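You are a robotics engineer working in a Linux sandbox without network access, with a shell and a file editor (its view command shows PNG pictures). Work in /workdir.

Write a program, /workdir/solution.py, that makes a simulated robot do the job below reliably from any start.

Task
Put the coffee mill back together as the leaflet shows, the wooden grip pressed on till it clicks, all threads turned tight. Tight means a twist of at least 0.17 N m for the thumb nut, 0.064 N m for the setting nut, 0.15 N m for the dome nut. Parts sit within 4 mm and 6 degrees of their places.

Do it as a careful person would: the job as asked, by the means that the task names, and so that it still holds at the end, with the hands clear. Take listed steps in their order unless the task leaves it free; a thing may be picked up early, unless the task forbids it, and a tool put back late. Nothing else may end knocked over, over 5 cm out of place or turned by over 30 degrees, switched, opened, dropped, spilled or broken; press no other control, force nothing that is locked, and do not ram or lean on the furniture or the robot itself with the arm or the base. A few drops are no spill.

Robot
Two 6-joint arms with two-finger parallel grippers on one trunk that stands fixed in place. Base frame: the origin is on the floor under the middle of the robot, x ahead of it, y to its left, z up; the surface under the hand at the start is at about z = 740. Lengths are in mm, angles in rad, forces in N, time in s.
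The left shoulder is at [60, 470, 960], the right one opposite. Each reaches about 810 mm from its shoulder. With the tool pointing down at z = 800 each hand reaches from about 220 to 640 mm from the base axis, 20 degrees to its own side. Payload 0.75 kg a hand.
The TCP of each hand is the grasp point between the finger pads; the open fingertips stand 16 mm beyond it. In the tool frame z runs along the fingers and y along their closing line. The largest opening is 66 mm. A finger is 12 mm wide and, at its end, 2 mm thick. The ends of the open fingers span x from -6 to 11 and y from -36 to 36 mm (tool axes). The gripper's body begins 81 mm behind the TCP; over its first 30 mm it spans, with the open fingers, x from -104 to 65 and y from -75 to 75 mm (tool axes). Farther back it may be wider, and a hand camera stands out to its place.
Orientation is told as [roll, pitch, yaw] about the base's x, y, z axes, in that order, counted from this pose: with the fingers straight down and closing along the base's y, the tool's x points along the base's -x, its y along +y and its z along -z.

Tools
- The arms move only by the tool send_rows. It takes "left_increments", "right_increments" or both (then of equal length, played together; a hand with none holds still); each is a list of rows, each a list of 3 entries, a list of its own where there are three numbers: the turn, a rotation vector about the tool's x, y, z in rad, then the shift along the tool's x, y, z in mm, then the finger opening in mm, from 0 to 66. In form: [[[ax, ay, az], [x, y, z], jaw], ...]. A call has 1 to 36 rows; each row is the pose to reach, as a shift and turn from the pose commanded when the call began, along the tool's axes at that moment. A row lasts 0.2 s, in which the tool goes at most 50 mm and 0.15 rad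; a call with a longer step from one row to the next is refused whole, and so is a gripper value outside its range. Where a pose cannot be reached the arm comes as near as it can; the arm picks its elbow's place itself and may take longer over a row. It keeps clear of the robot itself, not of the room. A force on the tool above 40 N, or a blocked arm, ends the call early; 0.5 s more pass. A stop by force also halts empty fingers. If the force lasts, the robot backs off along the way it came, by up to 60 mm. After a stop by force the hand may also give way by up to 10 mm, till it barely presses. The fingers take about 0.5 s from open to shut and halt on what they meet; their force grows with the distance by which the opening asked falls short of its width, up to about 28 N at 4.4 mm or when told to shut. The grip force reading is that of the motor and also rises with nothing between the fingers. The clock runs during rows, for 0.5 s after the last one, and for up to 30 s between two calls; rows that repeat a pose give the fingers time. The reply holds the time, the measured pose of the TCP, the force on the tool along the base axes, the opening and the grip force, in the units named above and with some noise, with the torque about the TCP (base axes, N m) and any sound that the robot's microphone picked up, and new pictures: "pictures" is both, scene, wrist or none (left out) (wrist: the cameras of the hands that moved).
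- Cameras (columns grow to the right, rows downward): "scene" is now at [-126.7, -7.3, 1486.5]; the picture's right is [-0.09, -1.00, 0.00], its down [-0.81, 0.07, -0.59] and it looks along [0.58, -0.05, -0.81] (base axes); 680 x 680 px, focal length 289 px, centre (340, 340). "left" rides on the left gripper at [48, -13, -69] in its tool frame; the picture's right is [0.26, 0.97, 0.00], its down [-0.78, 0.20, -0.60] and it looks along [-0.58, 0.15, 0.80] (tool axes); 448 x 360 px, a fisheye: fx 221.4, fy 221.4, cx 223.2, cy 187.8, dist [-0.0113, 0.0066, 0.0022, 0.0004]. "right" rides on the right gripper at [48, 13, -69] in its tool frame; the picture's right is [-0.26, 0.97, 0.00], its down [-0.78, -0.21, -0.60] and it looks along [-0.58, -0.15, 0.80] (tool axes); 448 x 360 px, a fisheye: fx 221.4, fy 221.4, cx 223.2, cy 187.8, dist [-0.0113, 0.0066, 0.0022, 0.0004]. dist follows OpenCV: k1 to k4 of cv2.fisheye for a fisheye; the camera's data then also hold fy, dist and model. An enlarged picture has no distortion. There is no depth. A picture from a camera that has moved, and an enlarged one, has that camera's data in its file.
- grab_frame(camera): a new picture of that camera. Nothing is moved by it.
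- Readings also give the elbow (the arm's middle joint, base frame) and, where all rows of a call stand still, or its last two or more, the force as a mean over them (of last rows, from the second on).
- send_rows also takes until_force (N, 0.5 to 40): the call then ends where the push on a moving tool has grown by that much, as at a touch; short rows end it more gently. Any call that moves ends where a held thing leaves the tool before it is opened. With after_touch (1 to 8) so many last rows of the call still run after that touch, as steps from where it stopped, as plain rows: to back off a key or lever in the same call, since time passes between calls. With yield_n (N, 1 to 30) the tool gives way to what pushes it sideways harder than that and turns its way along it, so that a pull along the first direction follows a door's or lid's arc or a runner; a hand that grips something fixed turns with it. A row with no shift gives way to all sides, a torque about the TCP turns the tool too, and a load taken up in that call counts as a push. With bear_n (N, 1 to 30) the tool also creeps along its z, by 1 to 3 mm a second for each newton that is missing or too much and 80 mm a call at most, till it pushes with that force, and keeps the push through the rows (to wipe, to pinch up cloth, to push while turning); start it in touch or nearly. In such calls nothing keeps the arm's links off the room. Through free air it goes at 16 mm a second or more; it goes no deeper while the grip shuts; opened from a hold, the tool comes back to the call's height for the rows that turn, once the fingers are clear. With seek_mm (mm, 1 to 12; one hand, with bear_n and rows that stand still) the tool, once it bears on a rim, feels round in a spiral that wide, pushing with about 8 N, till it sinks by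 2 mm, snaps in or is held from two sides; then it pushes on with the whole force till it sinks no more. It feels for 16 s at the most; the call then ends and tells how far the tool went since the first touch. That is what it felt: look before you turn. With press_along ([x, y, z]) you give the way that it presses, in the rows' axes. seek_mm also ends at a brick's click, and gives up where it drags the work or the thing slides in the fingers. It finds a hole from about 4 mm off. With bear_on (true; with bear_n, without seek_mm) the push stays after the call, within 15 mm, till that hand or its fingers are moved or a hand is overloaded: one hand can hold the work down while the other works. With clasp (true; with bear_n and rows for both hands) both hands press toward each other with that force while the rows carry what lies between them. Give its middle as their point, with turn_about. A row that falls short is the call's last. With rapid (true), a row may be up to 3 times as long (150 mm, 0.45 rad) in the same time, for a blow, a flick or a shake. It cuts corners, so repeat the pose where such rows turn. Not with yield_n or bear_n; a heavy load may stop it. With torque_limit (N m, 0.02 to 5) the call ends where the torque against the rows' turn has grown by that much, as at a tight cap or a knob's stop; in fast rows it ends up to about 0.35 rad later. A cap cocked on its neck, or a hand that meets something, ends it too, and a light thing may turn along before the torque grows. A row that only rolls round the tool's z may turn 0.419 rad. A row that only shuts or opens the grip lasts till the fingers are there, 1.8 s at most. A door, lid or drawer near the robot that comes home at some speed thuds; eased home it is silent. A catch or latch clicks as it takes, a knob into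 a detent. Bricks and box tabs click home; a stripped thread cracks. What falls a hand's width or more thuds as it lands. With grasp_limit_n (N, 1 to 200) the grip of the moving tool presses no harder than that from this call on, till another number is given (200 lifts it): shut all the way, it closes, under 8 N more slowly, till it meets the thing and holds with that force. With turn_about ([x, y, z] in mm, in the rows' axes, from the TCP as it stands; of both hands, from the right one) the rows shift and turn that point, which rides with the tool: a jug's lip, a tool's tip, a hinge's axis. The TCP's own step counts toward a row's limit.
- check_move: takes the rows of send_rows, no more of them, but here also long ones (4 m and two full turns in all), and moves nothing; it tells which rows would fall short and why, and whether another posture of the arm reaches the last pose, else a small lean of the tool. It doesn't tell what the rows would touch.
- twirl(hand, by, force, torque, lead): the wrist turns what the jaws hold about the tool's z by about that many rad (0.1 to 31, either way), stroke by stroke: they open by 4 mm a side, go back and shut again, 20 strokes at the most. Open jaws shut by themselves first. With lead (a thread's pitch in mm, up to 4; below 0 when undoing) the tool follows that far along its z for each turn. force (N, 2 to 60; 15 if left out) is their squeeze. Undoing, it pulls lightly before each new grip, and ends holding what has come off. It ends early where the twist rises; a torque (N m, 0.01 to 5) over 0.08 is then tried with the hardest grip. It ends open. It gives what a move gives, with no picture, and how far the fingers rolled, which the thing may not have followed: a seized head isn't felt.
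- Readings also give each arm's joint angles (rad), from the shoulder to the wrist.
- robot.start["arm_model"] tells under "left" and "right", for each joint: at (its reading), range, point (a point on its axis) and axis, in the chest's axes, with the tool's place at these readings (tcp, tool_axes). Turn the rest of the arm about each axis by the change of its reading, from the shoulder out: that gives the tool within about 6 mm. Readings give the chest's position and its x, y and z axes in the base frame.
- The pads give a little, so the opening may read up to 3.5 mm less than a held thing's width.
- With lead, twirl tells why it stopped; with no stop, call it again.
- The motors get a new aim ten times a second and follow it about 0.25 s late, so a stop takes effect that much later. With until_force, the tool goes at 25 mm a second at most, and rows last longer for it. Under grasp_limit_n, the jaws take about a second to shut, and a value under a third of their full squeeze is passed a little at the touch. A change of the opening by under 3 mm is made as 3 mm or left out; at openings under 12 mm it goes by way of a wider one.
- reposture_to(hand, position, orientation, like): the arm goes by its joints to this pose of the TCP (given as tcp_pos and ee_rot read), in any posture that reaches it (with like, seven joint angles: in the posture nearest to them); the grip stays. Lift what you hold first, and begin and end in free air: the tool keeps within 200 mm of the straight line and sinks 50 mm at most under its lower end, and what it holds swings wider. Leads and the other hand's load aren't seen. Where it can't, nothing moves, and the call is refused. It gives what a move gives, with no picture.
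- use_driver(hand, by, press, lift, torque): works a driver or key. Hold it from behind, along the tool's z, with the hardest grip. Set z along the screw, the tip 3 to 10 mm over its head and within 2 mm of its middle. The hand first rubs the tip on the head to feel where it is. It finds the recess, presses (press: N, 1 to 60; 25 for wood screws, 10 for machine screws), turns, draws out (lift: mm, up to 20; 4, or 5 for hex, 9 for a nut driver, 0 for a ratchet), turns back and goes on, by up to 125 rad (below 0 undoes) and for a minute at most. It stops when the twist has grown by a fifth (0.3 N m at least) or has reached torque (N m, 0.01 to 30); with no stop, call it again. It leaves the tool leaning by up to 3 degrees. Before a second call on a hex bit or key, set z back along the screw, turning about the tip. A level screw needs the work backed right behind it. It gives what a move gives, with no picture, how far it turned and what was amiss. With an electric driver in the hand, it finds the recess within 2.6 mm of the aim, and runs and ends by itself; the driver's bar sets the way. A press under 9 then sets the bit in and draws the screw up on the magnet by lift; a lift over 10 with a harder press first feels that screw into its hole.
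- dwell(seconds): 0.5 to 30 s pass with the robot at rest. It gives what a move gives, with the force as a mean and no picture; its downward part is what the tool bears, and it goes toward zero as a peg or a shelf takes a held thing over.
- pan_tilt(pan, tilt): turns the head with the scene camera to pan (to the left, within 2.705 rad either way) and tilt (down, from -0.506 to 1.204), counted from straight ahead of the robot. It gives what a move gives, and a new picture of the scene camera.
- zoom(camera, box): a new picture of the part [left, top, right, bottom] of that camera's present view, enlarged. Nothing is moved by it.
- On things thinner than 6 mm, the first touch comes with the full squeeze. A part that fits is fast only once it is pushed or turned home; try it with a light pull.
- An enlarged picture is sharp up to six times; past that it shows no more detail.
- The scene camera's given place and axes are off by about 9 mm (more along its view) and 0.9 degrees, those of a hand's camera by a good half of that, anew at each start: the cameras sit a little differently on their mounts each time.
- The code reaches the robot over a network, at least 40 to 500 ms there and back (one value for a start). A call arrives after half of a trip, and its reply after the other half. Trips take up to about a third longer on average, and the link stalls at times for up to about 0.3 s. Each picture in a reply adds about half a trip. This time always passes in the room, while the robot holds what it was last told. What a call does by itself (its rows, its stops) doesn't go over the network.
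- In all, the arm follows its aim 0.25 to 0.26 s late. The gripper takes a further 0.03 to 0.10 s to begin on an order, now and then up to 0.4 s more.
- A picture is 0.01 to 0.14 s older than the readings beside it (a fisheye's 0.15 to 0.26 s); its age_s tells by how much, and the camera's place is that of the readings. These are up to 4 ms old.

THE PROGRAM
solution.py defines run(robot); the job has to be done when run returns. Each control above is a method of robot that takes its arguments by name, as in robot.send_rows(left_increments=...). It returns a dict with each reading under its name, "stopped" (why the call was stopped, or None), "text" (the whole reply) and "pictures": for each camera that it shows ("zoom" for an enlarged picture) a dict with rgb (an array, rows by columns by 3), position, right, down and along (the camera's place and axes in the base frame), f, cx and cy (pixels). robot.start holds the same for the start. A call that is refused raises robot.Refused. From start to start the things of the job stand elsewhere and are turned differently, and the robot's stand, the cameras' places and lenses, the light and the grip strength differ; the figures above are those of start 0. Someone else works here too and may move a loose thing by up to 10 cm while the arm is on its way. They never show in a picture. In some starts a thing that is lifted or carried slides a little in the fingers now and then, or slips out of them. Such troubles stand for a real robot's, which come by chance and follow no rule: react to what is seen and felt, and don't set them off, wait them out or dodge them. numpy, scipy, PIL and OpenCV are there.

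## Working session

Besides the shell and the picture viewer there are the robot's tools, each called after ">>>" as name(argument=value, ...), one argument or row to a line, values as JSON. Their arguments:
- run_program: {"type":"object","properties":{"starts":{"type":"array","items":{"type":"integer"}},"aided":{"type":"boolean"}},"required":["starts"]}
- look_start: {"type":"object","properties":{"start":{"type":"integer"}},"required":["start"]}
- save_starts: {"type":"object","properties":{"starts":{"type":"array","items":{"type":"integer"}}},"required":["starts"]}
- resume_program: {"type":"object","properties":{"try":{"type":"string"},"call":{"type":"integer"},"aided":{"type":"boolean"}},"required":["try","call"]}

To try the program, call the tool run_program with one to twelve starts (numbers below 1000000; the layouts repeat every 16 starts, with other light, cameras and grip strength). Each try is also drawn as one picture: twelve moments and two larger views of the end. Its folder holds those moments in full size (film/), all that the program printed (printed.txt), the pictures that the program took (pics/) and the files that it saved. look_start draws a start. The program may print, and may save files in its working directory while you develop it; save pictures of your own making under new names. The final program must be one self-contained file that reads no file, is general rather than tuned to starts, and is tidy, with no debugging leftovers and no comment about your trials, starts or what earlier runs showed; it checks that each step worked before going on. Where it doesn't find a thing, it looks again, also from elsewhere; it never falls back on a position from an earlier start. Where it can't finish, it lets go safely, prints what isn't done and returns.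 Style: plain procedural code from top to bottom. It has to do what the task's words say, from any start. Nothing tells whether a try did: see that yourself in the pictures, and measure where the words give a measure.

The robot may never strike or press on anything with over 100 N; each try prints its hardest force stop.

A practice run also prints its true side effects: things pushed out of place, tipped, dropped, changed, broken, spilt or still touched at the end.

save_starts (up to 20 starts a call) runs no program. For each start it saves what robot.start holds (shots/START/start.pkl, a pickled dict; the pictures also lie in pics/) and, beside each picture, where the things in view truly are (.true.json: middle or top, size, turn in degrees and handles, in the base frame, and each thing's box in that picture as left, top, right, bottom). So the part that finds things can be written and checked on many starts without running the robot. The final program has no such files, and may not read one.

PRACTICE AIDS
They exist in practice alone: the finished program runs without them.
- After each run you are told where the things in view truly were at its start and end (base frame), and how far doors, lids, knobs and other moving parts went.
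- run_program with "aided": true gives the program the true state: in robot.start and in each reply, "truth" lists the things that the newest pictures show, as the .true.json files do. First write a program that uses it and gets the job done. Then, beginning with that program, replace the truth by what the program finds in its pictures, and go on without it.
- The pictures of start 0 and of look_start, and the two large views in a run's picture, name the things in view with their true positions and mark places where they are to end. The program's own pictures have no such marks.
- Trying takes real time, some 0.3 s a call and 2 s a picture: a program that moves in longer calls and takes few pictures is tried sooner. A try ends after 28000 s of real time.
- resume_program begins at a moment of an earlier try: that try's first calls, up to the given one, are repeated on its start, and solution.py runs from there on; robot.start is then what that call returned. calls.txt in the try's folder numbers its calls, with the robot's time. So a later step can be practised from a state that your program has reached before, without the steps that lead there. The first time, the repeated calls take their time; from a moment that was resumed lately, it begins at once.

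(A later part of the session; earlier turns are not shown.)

```bash
cd /workdir && ls && wc -l src/*.py && cat src/8_job.py
```

```text
__pycache__
backup
dev
mk.py
mkx.sh
pics
runs
shots
solution.py
src
start0
   209 src/1_shapes.py
   208 src/2_vision.py
   259 src/3_find.py
   279 src/4_arm.py
   244 src/5_plan.py
   329 src/6_look.py
   164 src/7_handle.py
   518 src/8_job.py
   179 src/9_dev.py
  2389 total

# ---------------------------------------------------------------- the leaflet's steps

BESIDE = [(0, 0), (.9, 0), (-.9, 0), (0, .9), (0, -.9), (1.1, 1.1), (-1.1, -1.1), (1.1, -1.1), (-1.1, 1.1)]
TRAY_IN_HAND = flat(-50, 0, 12)  # as far as the tray goes into the case with the fingers on it
TRAY_TILTS = (35, 43)
CASE_WEIGHT = 6.4  # N
SHOULDER_TORQUE = 13.8  # N m with which it still lifts with ease
CRANK_YAW = 28  # at which the crank points at the right arm
FREE_TURNS = {'thumb': 5.9, 'setting': 5.8, 'dome': 4.5}  # of each nut, till it is just short of its seat
TURNS = {'thumb': 0, 'thumb 2': 0, 'setting': 0, 'dome': 0}  # how far each nut has been turned


def tilts_for(name):
    return {'dome': (0, 0), 'tray': TRAY_TILTS}.get(name, ANY_TILT)


def clears_base(spot):
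    """Whether the robot, which goes by its readings, lets the right gripper pass its base plate with the tray."""
    return apply(forward('right', angles_for('right', spot @ aim([-75, 0, 45], 0, 43))), [0, 0, -92])[0] > 267


def lift_case(hand):
    """At full stretch the shoulder is too weak to lift the case, so the hand first draws it in where there is room."""
    others = cKDTree(obstacles('case'))

    def merit(step):
        load = (weight_on(hand, angles_for(hand, frame(step) @ tool(hand)))[1]
                + CASE_WEIGHT * norm((THINGS['case'][:3, 3] + step - SHOULDERS[hand])[:2]) / 1000)
        room = others.query(dots_of('case')[::5] + step)[0].min()
        return min(15, room) - norm(step) / 20 - 60 * max(0, load - SHOULDER_TORQUE)

    move(hand, frame(max(grid(range(-120, 1, 8), span(48, 8), [0]), key=merit) + [0, 0, 20]) @ tool(hand))
    for _ in range(2):
        learn_lag(hand)
        move(hand, raised(tool(hand), 25))
    learn_lag(hand)


def bring_case():
    """Clears a place near the robot and stands the case there, with its front toward the right arm."""
    fixed = cKDTree(np.vstack([dots_of(name)[:, :2] for name in ('rest 2', 'bridge', 'crank')]))
    yaw = next((yaw for yaw in range(90, 100, 2) if clears_base(flat(262, 0, TABLE, yaw))), 100)
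    spots = [flat(262, y, TABLE, yaw) for y in range(0, 50, 8)]
    WORK['spot'] = max(spots, key=lambda spot: min(40, fixed.query(dots_of('case', spot)[:, :2])[0].min()))
    WORK['reserved'] = [dots_of(name, WORK['spot'] @ SEATS[name]) for name in ('case', 'board')]
    for name in sorted(SEATS, key=lambda name: name == 'tray'):
        goal = WORK['spot'] @ (TRAY_IN_HAND if name == 'tray' else SEATS[name])
        for _ in range(4):
            if name not in ('case', 'bridge', 'crank') and in_the_way(name, THINGS[name]):
                put_aside(name, goal, tilts_for(name))
    WORK['reserved'] = []
    hand, end = grasp('case', WORK['spot'])
    lift_case(hand)
    set_down(hand, end)


def entry_of(name, yaw):
    """The pose in which a part meets what it goes onto."""
    host, _, height, _ = ENTRIES[kind_of(name)]
    seat = raised(seat_of(name, yaw), height)
    if host == 'crank':
        seat[:3, 3] = apply(THINGS[host], [0, -80.2, 21])
    elif host != 'case':
        seat[:2, 3] = apply(THINGS[host], [0, 0, DOTS[host][:, 2].max()])[:2]
    return aligned(seat)


def slip_down(hand, pose, depth, point, offsets=BESIDE):
    """Lets a threaded part sink along its rod; where it catches on a shoulder, lifts it a little and tries beside."""
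    for x, y in offsets:
        beside = frame([x, y, 0]) @ pose
        if x or y:
            caught = tool(hand)[2, 3] - pose[2, 3]
            press(hand, 0)
            move(hand, raised(beside, caught + 9), 5)
            move(hand, raised(beside, caught + 5), 5, settle=False)
        if glide(hand, beside, depth, point, 2) or tool(hand)[2, 3] < pose[2, 3] - depth + 1.5:
            return True
    return False


def take_aim(hand, name, yaw):
    """Brings the held part over the mill, looks at both, and gives the tool's pose in which they meet."""
    arm, (host, hover, height, _) = ARMS[hand], ENTRIES[kind_of(name)]
    entry = entry_of(name, yaw)
    pose, marks = raised(entry, hover - height) @ arm['grip'], [entry[:3, 3]]
    rods = [host] if 'bridge' in BUILT else []
    if name == 'bridge':
        marks, rods = [*marks, *marks, *apply(THINGS['case'], [(0, -50, 143), (0, 50, 143)])], ['case', 'spindle']
    travel(hand, pose if name == 'board' else vantage(hand, pose, np.array(marks)), 30)
    learn_lag(hand)
    if locate_load(hand) > (5 if name == 'dome' else 9):
        raise Mishap(f'the {name} has tipped in the fingers')
    if name != 'board':
        pieces = locate_mill(hand_view(hand, entry[:3, 3] - [0, 0, 15], 50), rods)
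        if host == 'crank' and pieces[host]['score'] < .4:
            raise Mishap('the crank is not where it was')
    return entry_of(name, yaw) @ arm['grip']


def lower_on(hand, name, yaw):
    """Lowers the held part onto the mill as far as it goes freely."""
    host, hover, height, last = ENTRIES[kind_of(name)]
    offsets = BESIDE[:1] if name == 'grip' else BESIDE  # feeling about would tip the grip and lean the spindle
    for x, y in BESIDE[:1] + offsets:
        pose = frame([x, y, 0]) @ take_aim(hand, name, yaw)
        point = inv(ARMS[hand]['grip'])[:3, 3]
        if name == 'crank':  # taken from its rest, it may have the fingertips standing out below it
            last = max(last, 1.5 - apply(ARMS[hand]['grip'], grid((-6, 11), [0], [16]))[:, 2].min())
        move_exactly(hand, raised(pose, hover - height - 4))
        move(hand, raised(pose, 11), 6, settle=False)
        if glide(hand, pose, min(4, height - last), point, force=3):
            if name == 'bridge':  # on the spindle now, it has yet to meet the studs
                slip_down(hand, pose, 25, point)
                pose[:2, 3] += seat_of(name)[:2, 3] - apply(pose, point)[:2]
            if slip_down(hand, pose, height - last, point, offsets):
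                return
        press(hand, 0)
        move(hand, raised(pose, hover - height))
    raise Mishap(f'the {name} does not go onto the {host}')


def put_on(name):
    """Fetches a part and lowers it onto the mill. Gives the hand, which still holds it."""
    hand, end = grasp(name, raised(seat_of(name), ENTRIES[kind_of(name)][3]), tilts_for(name))
    move(hand, raised(tool(hand), 40), 10)
    if name == 'dome':  # with the wrist wound back for a first stroke
        end = end @ flat(yaw=np.degrees(angles_for(hand, end @ ARMS[hand]['grip'])[5] + 2.3))
    lower_on(hand, name, yaw_of(end))
    return hand


def sits_in_place(hand, name):
    """Looks whether a part sits on the mill, and if so counts it as built. A nut rests on the top of its thread."""
    lowest, highest = (4, 8) if kind_of(name) in FLATS else (0, 7 * (name == 'grip'))
    shifts = grid(span(2.5, .5), span(2.5, .5), np.arange(lowest, highest + .1, .5))
    before = dict(THINGS)
    THINGS[name] = seat_of(name, yaw_of(THINGS[name]))
    BUILT.append(name)
    try:
        seen = locate_mill(hand_view(hand, middle_of(name), 65), [name], shifts)[name]
        if seen['score'] > .5 and lowest - 2 < (inv(seat_of(name)) @ seen['pose'])[2, 3] < highest + 2:
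            WORK['strays'].remove(name)
            return True
    except Mishap as mishap:
        print(f'Setback: {mishap}.')
    BUILT.remove(name)
    THINGS.update(before)
    return False


def add(name):
    """Puts a part on the mill, lets it go and looks, from several sides if need be, whether it sits there."""
    if name in BUILT:
        return
    hand = put_on(name)
    if name == 'dome':  # it stands on the very tip of the spindle till its thread has caught
        press(hand, 4)
        roll(hand, HIGHEST[5] - joints(hand)[5], .25)
    let_go(hand, 60 if kind_of(name) in FLATS else max(50, ENTRIES[name][2] + 20))
    WORK['strays'].add(name)
    place = tool(hand)
    for aside in ([0, 0, 0], [-20, 0, -20], [0, 30, -20], [0, -30, -20]):
        if any(aside):
            ARMS[hand]['jaw'] = 66
            travel(hand, place @ frame(aside))
        if sits_in_place(hand, name):
            return
    raise Mishap(f'the {name} does not sit in its place')


def add_board():
    """The held board hides the studs, so the hand looks at them beforehand, from where it will be."""
    if 'board' in BUILT:
        return
    hand, grip, _, end = way_for('board', seat_of('board'), ANY_TILT)
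    park(other(hand))
    ARMS[hand]['jaw'] = 66
    travel(hand, raised(end, ENTRIES['board'][1]) @ grip @ frame([0, 0, -20]))
    locate_mill(hand_view(hand))
    locate_mill(hand_view(hand, THINGS['case'][:3, 3] + [0, 0, 115], 70))
    add('board')


def start_tray(hand):
    """Brings the tray's far end into its slot. A tray that misses the slot shows by pushing the case along."""
    for y, z in 2 * np.array(BESIDE[:1] + BESIDE[:5]):
        travel(hand, THINGS['case'] @ flat(-145, 0, 30) @ ARMS[hand]['grip'], 30)
        learn_lag(hand)
        locate_load(hand)
        locate_mill(hand_view(hand))
        slot = aligned(THINGS['case']) @ flat(0, y, TRAY_IN_HAND[2, 3] + z)
        for x in (-135, -124, -106):
            move_exactly(hand, slot @ flat(x) @ ARMS[hand]['grip'], 5)
        if succeeds(locate_mill, hand_view(hand)) and (inv(slot) @ THINGS['case'])[0, 3] < 6:
            return slot
        move(hand, slot @ flat(-145) @ ARMS[hand]['grip'])
    raise Mishap('the tray does not go into its slot')


def add_tray():
    hand, _ = grasp('tray', THINGS['case'] @ TRAY_IN_HAND, TRAY_TILTS)
    move(hand, raised(tool(hand), 40), 10)
    slot = start_tray(hand)
    for x in (-80, TRAY_IN_HAND[0, 3]):
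        move_exactly(hand, slot @ flat(x) @ ARMS[hand]['grip'], 5)
    let_go(hand, 0)
    BUILT.append('tray')
    THINGS['tray'] = seat_of('tray') @ flat(-37.5)
    move(hand, frame(-45 * THINGS['case'][:3, 0]) @ tool(hand))


def shut_tray():
    """Pushes the tray home by its knob, swaying it so that its front plate finds the slot."""
    hand, knob = 'right', aim([-58.5, 0, 18.5], 0, 43) @ frame([-3, 0, -9])
    for _ in range(5):
        travel(hand, THINGS['case'] @ aim([-112, 0, 85], 0, 15))
        short = -(inv(seat_of('tray')) @ THINGS['tray'])[0, 3]
        shifts = grid(np.arange(short - 58, short + 4, .7), span(5, 1), [0]) @ THINGS['case'][:3, :3].T
        seen = locate_mill(hand_view(hand, apply(THINGS['case'], [-70, 0, 35]), 65), ['tray'], shifts)['tray']
        start, short = THINGS['tray'] @ knob, -(inv(seat_of('tray')) @ THINGS['tray'])[0, 3]
        if seen['score'] < .5:
            continue
        if short < 1.8:
            return
        ARMS[hand]['jaw'] = 32
        move(hand, frame(THINGS['case'][:3, :3] @ [-25, 0, 15]) @ start, 12)
        move_exactly(hand, start, 6)
        set_jaw(hand, 0)
        home = seat_of('tray') @ knob
        ways = [[-min(short, 9), 0, 0]] + [[x, 2.5 * (-1) ** i, 0] for i, x in enumerate(np.linspace(-6, 2, 7))]
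        for way in ways + [[3, 0, 0]]:
            move(hand, frame(THINGS['case'][:3, :3] @ way) @ home, 4, settle=False)
        press(hand, 0)
        set_jaw(hand, 60)
        THINGS['tray'] = seat_of('tray')
        move(hand, frame(THINGS['case'][:3, :3] @ [-35, 0, 15]) @ home)
    raise Mishap('the tray does not shut')


def nut_grip(hand, name, aside=0):
    """The tool's pose upright over a nut, with the wrist wound well back and its axis aside of the nut's."""
    place = apply(THINGS[name], [0, 0, 7]) + [0, 0, 13 if kind_of(name) == 'thumb' else 11.5]
    poses = [aim(place, yaw) @ frame([-aside, 0, 0]) for yaw in all_round(8, yaw_of(THINGS[name]) + 22.5)]
    return min(poses, key=lambda pose: abs(angles_for(hand, pose)[5] + 2.25))


def locate_nut(hand, name):
    """Gives a nut's height above its seat. Closing on it, the pads may have turned it to another of its flats."""
    call('dwell', seconds=.5)  # a picture is up to a quarter of a second old
    shifts = grid(span(2.5, .5), span(2.5, .5), span(4, .5))
    if locate_mill(hand_view(hand, THINGS[name][:3, 3], 45), [name], shifts, (0, 45, 90, 135))[name]['score'] < .45:
        raise Mishap(f'the {name} nut is not where it was')
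    return (inv(THINGS['bridge']) @ THINGS[name] + SEATS['bridge'] - SEATS[name])[2, 3]


def reach_nut(hand, name):
    """Sets the open fingers round a nut on the mill."""
    park(other(hand))
    ARMS[hand]['jaw'] = GRIPS[kind_of(name)][0][1] + 9
    travel(hand, raised(nut_grip(hand, name), 40))
    locate_nut(hand, name)
    move_exactly(hand, raised(nut_grip(hand, name), 22))
    glide(hand, nut_grip(hand, name), -1, [0, 0, 10], 2)


def centre_camera(hand, name):
    """Looks at a nut from two opposite sides, to find just where the wrist's axis lies in the picture."""
    places = []
    for angle in (np.pi, -np.pi):
        roll(hand, angle)
        locate_nut(hand, name)
        places.append(apply(THINGS[name], [0, 0, 8]))
    ARMS[hand]['mount'] = frame((places[0] - places[1]) @ tool(hand)[:3, :3] * [.5, .5, 0]) @ ARMS[hand]['mount']


def grip_nut(hand, name, aside=0):
    """Grips the nut anew for the next stroke, with the fingertips clear of what is under it. Gives its height."""
    width = GRIPS[kind_of(name)][0][1]
    press(hand, 0)
    set_jaw(hand, width + 9)
    if tool(hand)[2, 3] < nut_grip(hand, name)[2, 3] - 3.5:
        move(hand, raised(tool(hand), 5))
    roll(hand, angles_for(hand, nut_grip(hand, name))[5] - joints(hand)[5])
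    height = locate_nut(hand, name)
    pose = nut_grip(hand, name, aside)
    for count in range(4):
        if (np.abs(change_to(pose, tool(hand))[:5]) > [4, 4, 2, .035, .035]).any():
            move_exactly(hand, raised(pose, 7))
            glide(hand, pose, -.7 - count / 2, [0, 0, 10])
        roll(hand, angles_for(hand, pose)[5] - joints(hand)[5])
        trim(hand, pose)
        if tool(hand)[2, 3] > pose[2, 3] - 2.8:
            break
    if abs(set_jaw(hand, 0) - width + 1) > 3:
        raise Mishap(f'the fingers did not close on the {name} nut as they should')
    return height


def turn_nut(hand, name, angle, rate=.4, **options):
    before = joints(hand)[5]
    try:
        return roll(hand, min(angle, HIGHEST[5] - before), rate, **options)
    finally:
        THINGS[name] = THINGS[name] @ flat(yaw=np.degrees(before - joints(hand)[5]))
        TURNS[name] += (joints(hand)[5] - before) / (2 * np.pi)


def leave_nut(hand, name):
    press(hand, 0)
    set_jaw(hand, GRIPS[kind_of(name)][0][1] + 9)
    move(hand, raised(tool(hand), 45), 10)


def run_down(name, force):
    """Turns a nut down its thread till it nears its seat. The push keeps what it goes onto from turning along."""
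    hand, due = 'left', FREE_TURNS[kind_of(name)]
    reach_nut(hand, name)
    centre_camera(hand, name)
    for _ in range(16):
        low, before = grip_nut(hand, name) < 3.2, TURNS[name]
        press(hand, force)
        stopped = turn_nut(hand, name, max(2 * np.pi * (due - before), .1) if low else np.inf, torque_limit=.06)
        if low and (TURNS[name] > due - .05 or stopped and TURNS[name] < before + .2):
            return leave_nut(hand, name)
    raise Mishap(f'the {name} nut does not run down its thread')


def grip_narrowest(hand, name):
    """Takes a nut by its narrowest flats and in the middle of the pads, for only so do they pass on much torque."""
    for _ in range(3):
        grip_nut(hand, name, 2)
        if reading(hand, 'width') < 23.1:
            break
        THINGS[name] = THINGS[name] @ flat(yaw=360 / FLATS[kind_of(name)])
    return reading(hand, 'width')


def twist(hand):
    """The torque that the wrist still bears at rest, when most of its own friction has eased."""
    return np.mean([call('dwell', seconds=seconds)[f'{hand}_moment'][2] for seconds in (1, .5, .5)])


def tighten(name, torque, force):
    """Turns a nut on bit by bit till it bears the torque, or nearly that where the fingers slip. Gives the turns."""
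    hand, before, least = 'left', TURNS[name], torque - .04
    reach_nut(hand, name)
    for _ in range(14):
        width = grip_narrowest(hand, name)
        press(hand, force)
        stroke = most = 0
        while stroke < .8:
            angle = .2 if stroke and most < .14 else .07
            stroke += angle
            turn_nut(hand, name, angle, .05)
            now = reading(hand, 'moment')[2]
            most = max(most, now)
            if now > torque and twist(hand) > torque:
                leave_nut(hand, name)
                return TURNS[name] - before
            if abs(reading(hand, 'width') - width) > .5 or now < most - .18:
                torque = max(least, torque - .01)
                break
    raise Mishap(f'the {name} nut does not come tight')


def tighten_thumb_nuts():
    """Each nut rocks the bridge under the other, so they are taken in turn till one needs no more turning."""
    for count, name in enumerate(['thumb 2', 'thumb'] * 4):
        if tighten(name, .25, 10) < .07 and count:
            return
    raise Mishap('the thumb nuts do not stay tight')


def tighten_setting_nut():
    """Turns it till the wrist is stopped twice over, pushing harder with each new grip lest the spindle turn along."""
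    hand, name = 'left', 'setting'
    reach_nut(hand, name)
    for force in range(15, 23):
        grip_nut(hand, name)
        for angle, rate, limit in ((5.2, .2, .05), (1.4, .04, .066), (1.4, .04, .066)):
            press(hand, force)
            if not turn_nut(hand, name, angle, rate, torque_limit=limit):
                break
        else:
            return leave_nut(hand, name)
    raise Mishap('the setting nut does not come tight')


def reach_crank(grip):
    """Brings the right hand level to the crank's end, to a pose given in the crank's frame."""
    park('left')
    ARMS['right']['jaw'] = 66
    travel('right', aligned(THINGS['crank']) @ flat(0, -55) @ grip)
    crank = aligned(locate_crank('right'))
    move_exactly('right', crank @ flat(0, -38) @ grip)
    ARMS['right']['barring'] = True
    move_exactly('right', crank @ grip)
    trim('right', crank @ grip)


def leave_crank():
    ARMS['right']['barring'] = False
    set_jaw('right', 66)
    move('right', tool('right') @ frame([0, 0, -55]))


def bring_crank_round():
    """Turns the spindle on by the dome nut till the crank points at the right arm."""
    for _ in range(10):
        survey()
        angle = np.radians((yaw_of(THINGS['crank']) - CRANK_YAW + 14) % 360 - 14)
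        if angle < .25:
            return
        reach_nut('left', 'dome')
        for share in [1] if angle < 4.4 else [.5, .5]:
            grip_nut('left', 'dome')
            press('left', 4)
            turn_nut('left', 'dome', share * (angle - .05))
        leave_nut('left', 'dome')
    raise Mishap('the crank does not turn with the dome nut')


def tighten_dome():
    """The right hand's fingers stand on both sides of the crank meanwhile, so that the spindle can't turn."""
    PLAY['crank'] = PLAY['clamped crank']
    bring_crank_round()
    reach_crank(aim([0, -70, 7], 90, 80))
    set_jaw('right', 20)
    tighten('dome', .28, 6)
    leave_crank()


def add_grip():
    if 'grip' not in BUILT:
        bring_crank_round()
        add('grip')


def click_grip_home():
    """Squeezes grip and crank together, since a push from above would lever the spindle over."""
    reach_crank(aim([0, -80.2, 22], 90, 90) @ flat(yaw=90) @ frame([-2.5, 0, -6]))
    home = 42 < set_jaw('right', 0) < 44.5 or 'snap' in ROBOT['now']['text']
    leave_crank()
    if not home:
        raise Mishap('the grip did not click')


def get_ready():
    for hand in ARMS:
        anchor(hand)
    calibrate(find_all())


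STEPS = [('finding the parts', get_ready), ('case', bring_case), ('top board', add_board), ('tray', add_tray),
         ('shutting the tray', shut_tray), ('burr ring', add, 'ring'), ('spindle', add, 'spindle'),
         ('hopper', add, 'hopper'), ('bridge', add, 'bridge'), ('first thumb nut', add, 'thumb'),
         ('running it down', run_down, 'thumb', 8), ('second thumb nut', add, 'thumb 2'),
         ('running it down', run_down, 'thumb 2', 8), ('tightening the thumb nuts', tighten_thumb_nuts),
         ('spacer', add, 'spacer'), ('setting nut', add, 'setting'), ('running it down', run_down, 'setting', 10),
         ('tightening the setting nut', tighten_setting_nut), ('crank', add, 'crank'),
         ('collar', add, 'collar'), ('dome nut', add, 'dome'), ('running it down', run_down, 'dome', 7),
         ('tightening the dome nut', tighten_dome), ('wooden grip', add_grip),
         ('pressing the grip on', click_grip_home), ('clearing the hands', park, *ARMS)]


def fell_into_place(name):
    """Whether a part that was lost over the mill just as it was due has come to sit where it belongs."""
    if name != next(key for key in SEATS if key not in BUILT) or kind_of(name) not in ENTRIES:
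        return False
    seat = seat_of(name)[:3, 3]
    near = norm((THINGS[name][:3, 3] - seat)[:2]) < 40
    return near and any(sits_in_place(hand, name) for hand in hover_over(seat, max(80, size_of(name))))


def recover():
    """After a mishap, empties and parks both hands and finds the mill and the parts that went astray."""
    for hand, arm in ARMS.items():
        if lost_load(hand):
            last = tool(hand) @ inv(arm['grip'])
            THINGS[arm['held']] = flat(*last[:2, 3], TABLE, yaw_of(last))
            WORK['strays'].add(arm['held'])
            arm['held'] = None
        if arm['barring']:
            leave_crank()
        press(hand, 0)
        if arm['held']:
            set_down(hand, arm['origin'])
        set_jaw(hand, max(arm['jaw'], reading(hand, 'width') + 9, 30))
    park(*ARMS)
    for hand in ARMS:
        anchor(hand)
    if 'board' in BUILT and not succeeds(survey):
        survey(120)
    for name in sorted(WORK['strays']):
        if not fell_into_place(name):
            find_again(name)
            WORK['strays'].remove(name)


def attempt(step, arguments):
    """Tries a step a few times, and tells whether it was done. Either way the hands end empty."""
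    for _ in range(6):
        if succeeds(step, *arguments):
            return True
        if not any(succeeds(recover) for _ in range(3)):
            break
    return False


def run(robot):
    ROBOT.update(link=robot, now=robot.start)
    for number, (_, step, *arguments) in enumerate(STEPS):
        if not attempt(step, arguments):
            print('Not done: ' + ', '.join(title for title, *_ in STEPS[number:]) + '.')
            return
    print('The mill is together.')
```

```bash
cd /workdir && cat src/6_look.py
```

```text
# ---------------------------------------------------------------- looking

SCENE = {}  # the scene camera: its given pose, its rig and its whole view


def scene_view(left, top, right, bottom):
    picture = call('zoom', camera='scene', box=np.array([left, top, right, bottom]).tolist())['pictures']['zoom']
    return view_of(picture, SCENE['rig'], inv(SCENE['given']) @ camera_of(picture))


def table_views(down=0):
    """Three enlarged pictures that cover the work area, with the hands out of the way."""
    park(*ARMS)
    f, (cx, cy) = SCENE['view']['f'], SCENE['view']['centre']
    return [scene_view(cx + f * (side - .26), cy + f * (down - .26), cx + f * (side + .26), cy + f * (down + .26))
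            for side in (-.36, 0, .36)]


def mill_view(reach):
    """An enlarged picture of the mill and what is within some reach of it, with the hands out of the way."""
    park(*ARMS)
    at = pixel(SCENE['view'], apply(inv(eye(SCENE['view'])), THINGS['case'][:3, 3] + [0, 0, 110]))
    return scene_view(*at - 43 - reach / 3, *at + 43 + reach / 3)


def hand_view(hand, place=None, radius=0):
    """A picture of the hand's camera: whole, or enlarged round a ball at a place."""
    arm = ARMS[hand]
    if place is None:
        picture = call('grab_frame', camera=hand)['pictures'][hand]
    else:
        lens = arm['lens']
        middle = apply(inv(tool(hand) @ arm['mount'] @ lens['mount']), place)
        half = np.clip(lens['f'] * np.arctan(radius / norm(middle)), 55, 130)
        at = np.clip(pixel(lens, middle), half + 1, lens['size'] - half - 1)
        picture = call('zoom', camera=hand, box=np.r_[at - half, at + half].tolist())['pictures']['zoom']
    screens = [(FINGERS[side], flat(y=side * reading(hand, 'width') / 2)) for side in FINGERS]
    if arm['held']:
        screens.append((SHAPES[kind_of(arm['held'])], inv(arm['grip'])))
    return view_of(picture, piece(tool(hand)), arm['mount'] @ inv(read_pose(hand)) @ camera_of(picture), screens)


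def find_all():
    """Finds every part from the scene camera and gives the pictures."""
    picture = call('pan_tilt', pan=-.06, tilt=.87)['pictures']['scene']
    SCENE.update(given=camera_of(picture), rig=piece(camera_of(picture)))
    SCENE['view'] = view_of(picture, SCENE['rig'], np.eye(4))
    views = table_views()
    for good, reach in ((.5, 48), (.5, 180), (.4, 180)):
        for name in [*TINTS, 'thumb 2']:
            for height in (10, 0) if name in ON_RESTS else (0,):
                if name not in THINGS:
                    score, pose = search(views, name, stances(name, 0, height, reach))
                    if score > good:
                        THINGS[name] = pose
        if len(THINGS) > 3:
            adjust(views, (4, 3, 2))
        if len(THINGS) == len(SEATS):
            THINGS['rest'] = THINGS['board'] @ flat(z=-10)
            THINGS['rest 2'] = THINGS['bridge'] @ flat(-27, 0, -10)
            return [dict(view, maps=None, blur=None) for view in views]
        views = table_views(.08 if good == .5 and reach == 48 else -.04)
    raise Mishap('not found: ' + ', '.join(name for name in SEATS if name not in THINGS))


def adjust(views, reaches):
    """Fits all parts and all cameras' rigs together."""
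    pieces = {name: part(name, loose_spread(name, pose, 30, 1 if name in ON_RESTS else .1))
              for name, pose in THINGS.items() if name in SEATS}
    rig = SCENE['rig']
    rig.update(piece(SCENE['given'], spread=(7, 7, 7, .6, .6, .6)), pose=rig['pose'])
    fit(views, list(pieces.values()), reaches)
    rig.update(piece(rig['pose']))
    for rest, name in (('rest', 'board'), ('rest 2', 'bridge')):
        if rest in THINGS:
            THINGS[rest] = pieces[name]['pose'] @ inv(THINGS[name]) @ THINGS[rest]
    THINGS.update({name: thing['pose'] for name, thing in pieces.items()})


def find_mount(hand):
    """Finds how the hand's camera sits, from where it sees the fingertips."""
    arm = ARMS[hand]
    arm['lens'] = hand_view(hand)
    rig = piece(arm['lens']['mount'], spread=(5, 5, 5, .5, .5, .5))
    views, pieces = [], []
    for opening in (14, 40, 66):
        half = set_jaw(hand, opening) / 2
        call('dwell', seconds=.5)
        view = hand_view(hand, apply(tool(hand), [0, 0, -6]), 42)
        pieces.append(piece(np.eye(4), [(FINGERTIPS[side], flat(y=side * half)) for side in FINGERTIPS],
                            (.02, .02, .02, 0, 0, 0)))
        views.append(dict(view, rig=rig, mount=inv(rig['pose']) @ view['mount'], screens=(), shows=pieces[-1:]))
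    shifts = grid(span(16, 1), span(16, 1), span(22, 1.4))
    scores = sum(agreement(view, *outline(view, [tips], 8)[0], shifts @ eye(view)[:3, :3])
                 for view, tips in zip(views, pieces))
    rig['pose'] = frame(-shifts[scores.argmax()]) @ rig['pose']
    fit(views, pieces, (6, 4, 3, 2))
    if rig['score'] < .4:
        raise Mishap(f'the {hand} camera does not show the fingers where they should be')
    arm['mount'] = rig['pose'] @ inv(rig['guess'])


def solve_errors(hand, views):
    """Sets the arm's errors so that its joint readings give the poses that its camera saw."""
    usual = np.r_[np.radians([1, 1, 1.3, 2.5, 1.7, 2.5]), 8, 8, 2]

    def misses(scaled):
        changes = [change_to(view['rig']['pose'], true_pose(hand, view['joints'], scaled * usual)) for view in views]
        return np.r_[scaled, np.multiply(changes, [1.4, 1.4, 1.4, 300, 300, 300]).ravel()]

    ARMS[hand]['errors'] = least_squares(misses, ARMS[hand]['errors'] / usual, loss='soft_l1', f_scale=2).x * usual


def place_view(hand, view):
    """Finds where the hand was from the parts that its picture shows, and tells whether that worked."""
    view['rig'] = piece(true_pose(hand, view['joints']), spread=(15, 15, 15, 4, 4, 4))
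    pieces = [part(name, (.7, .7, 0, 0, 0, .3)) for name in SEATS]
    swivel(view, pieces)
    fit([view], pieces, (8, 6, 4, 3, 2))
    return view['rig']['score'] > .62 and view['rig']['seen'] > 120


def calibrate(scene_views):
    """Looks at the parts from several poses of each hand, to find how far its joint readings are off."""
    shots = {}
    for hand in ARMS:
        side, views, good = np.sign(SHOULDERS[hand][1]), [], []
        for x, y, z, yaw, tilt in ((470, 140, 1000, 20, 0), (600, 190, 960, -20, 24), (570, 40, 960, 50, 30),
                                   (440, 270, 930, -10, 0), (400, 60, 930, -50, 0), (300, 10, 950, 10, -8)):
            travel(hand, aim([x, side * y, z], -side * yaw, tilt))
            if not views:
                find_mount(hand)
            views.append(dict(hand_view(hand), joints=joints(hand)))
            if place_view(hand, views[-1]):
                good.append(views[-1])
                solve_errors(hand, good)
        good += [view for view in views if view['rig']['score'] <= .62 and place_view(hand, view)]
        if len(good) < 3:
            raise Mishap(f'the {hand} camera does not show the parts where they should be')
        shots[hand] = good
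        park(hand)
    for view in shots['left'] + shots['right']:
        view['rig']['spread'] *= 5
    adjust(scene_views + shots['left'] + shots['right'], (3, 2, 2))
    for hand in ARMS:
        solve_errors(hand, shots[hand])
    drift = np.mean([arm['errors'][6:] for arm in ARMS.values()], 0) * [1, 1, 0]
    for arm in ARMS.values():
        arm['errors'][6:] -= drift
    THINGS.update({name: frame(-drift) @ pose for name, pose in THINGS.items()})
    SCENE['rig'].update(piece(frame(-drift) @ SCENE['rig']['pose']))


def close_view(hand, dots, margin=14):
    middle = (dots.min(0) + dots.max(0)) / 2
    return hand_view(hand, middle, norm(dots - middle, axis=1).max() + margin)


def locate(hand, name):
    """Finds a loose part in a close picture from the hand, and tells whether it is about where it was."""
    kind, pose = kind_of(name), THINGS[name]
    yaws = directions(name) if kind in FLATS else span(3 * (kind in SYMMETRY), 1.5)
    thing = match(close_view(hand, dots_of(name)), name, pose, grid(span(12, .6), span(12, .6), (-2, 0, 2)),
                  grid([0], [0], span(16, 2) if tilt_of(pose) > 1 else yaws))
    there = thing['score'] > (.45 if norm(thing['pose'][:3, 3] - pose[:3, 3]) < 4 else .55)
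    if there:
        THINGS[name] = thing['pose']
    return there


def examine(name):
    """Looks closely at how a part lies, and at the things right beside it. Tells whether the part is there."""
    own = cKDTree(dots_of(name))
    beside = [key for key in THINGS if key not in BUILT and own.query(dots_of(key))[0].min() < 22]
    views = {key: [] for key in (name, *beside)}
    for hand in hover_over([*middle_of(name)[:2], own.maxes[2]], max(50, size_of(name) - 15)):
        for key in views:
            if key == name or not locate(hand, key):
                views[key].append(close_view(hand, dots_of(key), 26))
    return name in [key for key in views if len(views[key]) == 2 and recognise(views[key], key)]


def outlooks(near):
    """Pictures of the table, set by set: from the scene camera, and from a hand over the places hidden from that."""
    yield table_views()
    for number, (x, y) in enumerate([near[:2], (410, 0), (260, -190), (260, 190), (450, -440), (450, 400)]):
        if number == 2:
            yield table_views(.1)
        yield [hand_view(hand, [x, y, TABLE], 150) for hand in hover_over([x, y, TABLE], 170)]


def lies_on_mill(name):
    """Looks whether a part that was last near the mill has come to lie on that."""
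    middle = THINGS['case'][:3, 3] + [0, 0, 105]
    if name in BUILT or norm((middle_of(name) - middle)[:2]) > 85 + size_of(name) / 2:
        return False
    views = [mill_view(80)] + [hand_view(hand, middle, 85 + size_of(name) / 2) for hand in hover_over(middle, 150)]
    fits = [triangulate(views, name, pose) for pose in perches(without_mill(views[0]), name)]
    fits = [thing for thing in fits if thing['score'] > .7 and evidence(thing) > 40
            and middle_of(name, thing['pose'])[2] > TABLE + 40 and not taken(name, thing['pose'])]
    if fits:
        THINGS[name] = max(fits, key=evidence)['pose']
    return bool(fits)


def find_again(name):
    """Looks for a part that has left its place: first near that, then all over the table."""
    if lies_on_mill(name):
        return
    last, decoys = THINGS[name], []
    for views in outlooks(middle_of(name)):
        for area in ((middle_of(name, last), (150, 150)), (), ()):
            score, pose = search_any_way_up(views, name, *area, decoys=decoys)
            if score > .45:
                THINGS[name] = pose
                if examine(name):
                    return
                THINGS[name] = last
                decoys.append(middle_of(name, pose))
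            elif not area:
                break
    raise Mishap(f'the {name} is nowhere to be seen')


def locate_load(hand):
    """Finds how the held part sits in the fingers, and gives the degrees by which it has tipped in them."""
    arm, pinch, tries = ARMS[hand], frame([3, 0, 9]), []
    kind, view = kind_of(arm['held']), close_view(hand, dots_of(arm['held'], tool(hand) @ inv(arm['grip'])))
    view.update(rig=piece(np.eye(4)), screens=view['screens'][:2])
    for wide in (False, True):
        load = piece(pinch, [(SHAPES[kind], inv(arm['grip'] @ pinch))], (2, .8, 1, *np.add((1, 3, 2), 5 * wide)))
        slide(view, load, [], grid(span(7 + 4 * wide, .5), span(1.5, .5), span(6 + 4 * wide, 1)),
              grid(span(12 * wide, 6), span(6 + 15 * wide, 3), span(16 * wide * (kind in SYMMETRY), 4)))
        load['guess'] = frame(load['pose'][:3, 3] * [1, 0, 1])
        fit([view], [load])
        tries.append((load['score'] - .08 * wide, load['pose']))
        if load['score'] > .68:
            break
    score, pose = max(tries, key=lambda entry: entry[0])
    if score < .45:
        raise Mishap(f'the {arm["held"]} does not sit in the fingers as it should')
    before, arm['grip'] = arm['grip'], arm['grip'] @ pinch @ inv(pose)
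    return tilt_of(before @ inv(arm['grip']))


def vantage(hand, pose, marks):
    """A pose near the given one from which the camera sees the marks past the fingers and their load."""
    arm = ARMS[hand]
    to_camera, load = inv(arm['mount'] @ arm['lens']['mount']), dots_of(arm['held'], inv(arm['grip']))
    fingers = [dots + [0, side * arm['width'] / 2, 0] for side, dots in FINGER_DOTS.items()]
    screens, around = cKDTree(unit(apply(to_camera, np.vstack([load, *fingers])))), cKDTree(obstacles(arm['held']))

    def cost(step):
        rays = unit(apply(to_camera @ inv(pose), marks - step))
        free = np.minimum(screens.query(rays)[0], .75 - np.arccos(rays[:, 2]))
        return strain(hand, frame(step) @ pose) + norm(step) - 1200 * np.clip(free, .05, .15).sum()

    def room(step):
        there = frame(step) @ pose
        of_load = around.query(apply(there, load[::3]), distance_upper_bound=13)[0].min()
        return min(*gaps(there, arm['width'], around.data), of_load, 12)

    for step in sorted(grid(span(108, 9), span(108, 9), (0, 18)), key=cost):
        if min(room(step), room(step / 2)) >= room(0 * step):
            return frame(step) @ pose


def seat_of(name, yaw=None):
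    """The pose in which a part belongs on the mill, turned as near to a yaw as its shape allows."""
    seat = THINGS['crank'] @ flat(0, -80.2, 5.3) if name == 'grip' else THINGS['case'] @ SEATS[name]
    angle = 0 if yaw is None else yaw - yaw_of(seat)
    return seat @ flat(yaw=180 * round(angle / 180) if name in ('board', 'tray', 'bridge') else angle)


def telling_shapes(name):
    """Once the ring is in, all work is on the mill's top, and of what is under the board only the studs count."""
    if 'ring' in BUILT and name in ('case', 'tray'):
        return [SHAPES['studs']] * (name == 'case')
    return [SHAPES[kind_of(name)]]


def locate_mill(view, loose=(), shifts=grid(span(3, .3), span(3, .3), [0]), yaws=(0,), reach=15):
    """Fits the mill to a picture, as a whole and then part by part, and gives the parts' pieces.

    The mill may be off by the reach, and the loose parts by any of the shifts and yaws.
    """
    within = {name: inv(THINGS['case']) @ THINGS[name] for name in BUILT}
    fixed = [name for name in BUILT if name not in (*loose, 'crank')]
    mill = piece(flat(*THINGS['case'][:2, 3], TABLE, yaw_of(THINGS['case'])),
                 [(shape, within[name]) for name in fixed for shape in telling_shapes(name)],
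                 (reach / 4, reach / 4, 2, .3, .3, reach / 8))
    hiding = [part(name) for name in BUILT if name not in fixed]
    aside, spin = span(reach, .5 + reach / 75), min(reach, 45)
    slide(view, mill, hiding, grid(aside, aside, (-2, 0, 2)), grid([0], [0], span(spin - 12, spin / 10)))
    fit([view], [mill, *hiding], (5, 3))
    if mill['score'] < .4:
        raise Mishap('the mill is not where it was')
    THINGS.update({name: mill['pose'] @ within[name] for name in BUILT})
    pieces = {name: piece(THINGS[name], [(shape, np.eye(4)) for shape in telling_shapes(name)], PLAY[kind_of(name)])
              for name in BUILT}
    for name in loose:
        others = [piece(pieces[key]['pose'], pieces[key]['shapes']) for key in BUILT if key != name]
        slide(view, pieces[name], others, shifts, grid([0], [0], yaws))
    for name, thing in pieces.items():
        thing['guess'] = seat_of(name, yaw_of(thing['pose']))
    fit([view], list(pieces.values()))
    THINGS.update({name: thing['pose'] for name, thing in pieces.items()})
    return pieces


def survey(reach=45):
    """Finds the mill, and the way that its crank points, from the scene camera."""
    loose = [name for name in BUILT if name == 'crank']
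    pieces = locate_mill(mill_view(reach), loose, grid([0], [0], span(4, 2)), all_round(120), reach)
    if any(pieces[name]['score'] < .5 for name in loose):
        raise Mishap('the crank is not on the spindle')


def locate_crank(hand):
    """The crank's pose as a level hand sees it. Such a hand's readings are further off, most of all in height."""
    crank = THINGS['crank']
    view = hand_view(hand, apply(crank, [0, -50, 12]), 60)
    group = piece(crank, [(SHAPES[name], inv(crank) @ THINGS[name]) for name in BUILT[BUILT.index('setting'):]],
                  (5, 5, 5, 2, 2, 3))
    slide(view, group, [], grid(span(12, 1), span(12, 1), span(12, 1)), grid([0], [0], span(4, 2)))
    fit([view], [group])
    if group['score'] < .35:
        raise Mishap('the crank is not where it was')
    return group['pose']
```

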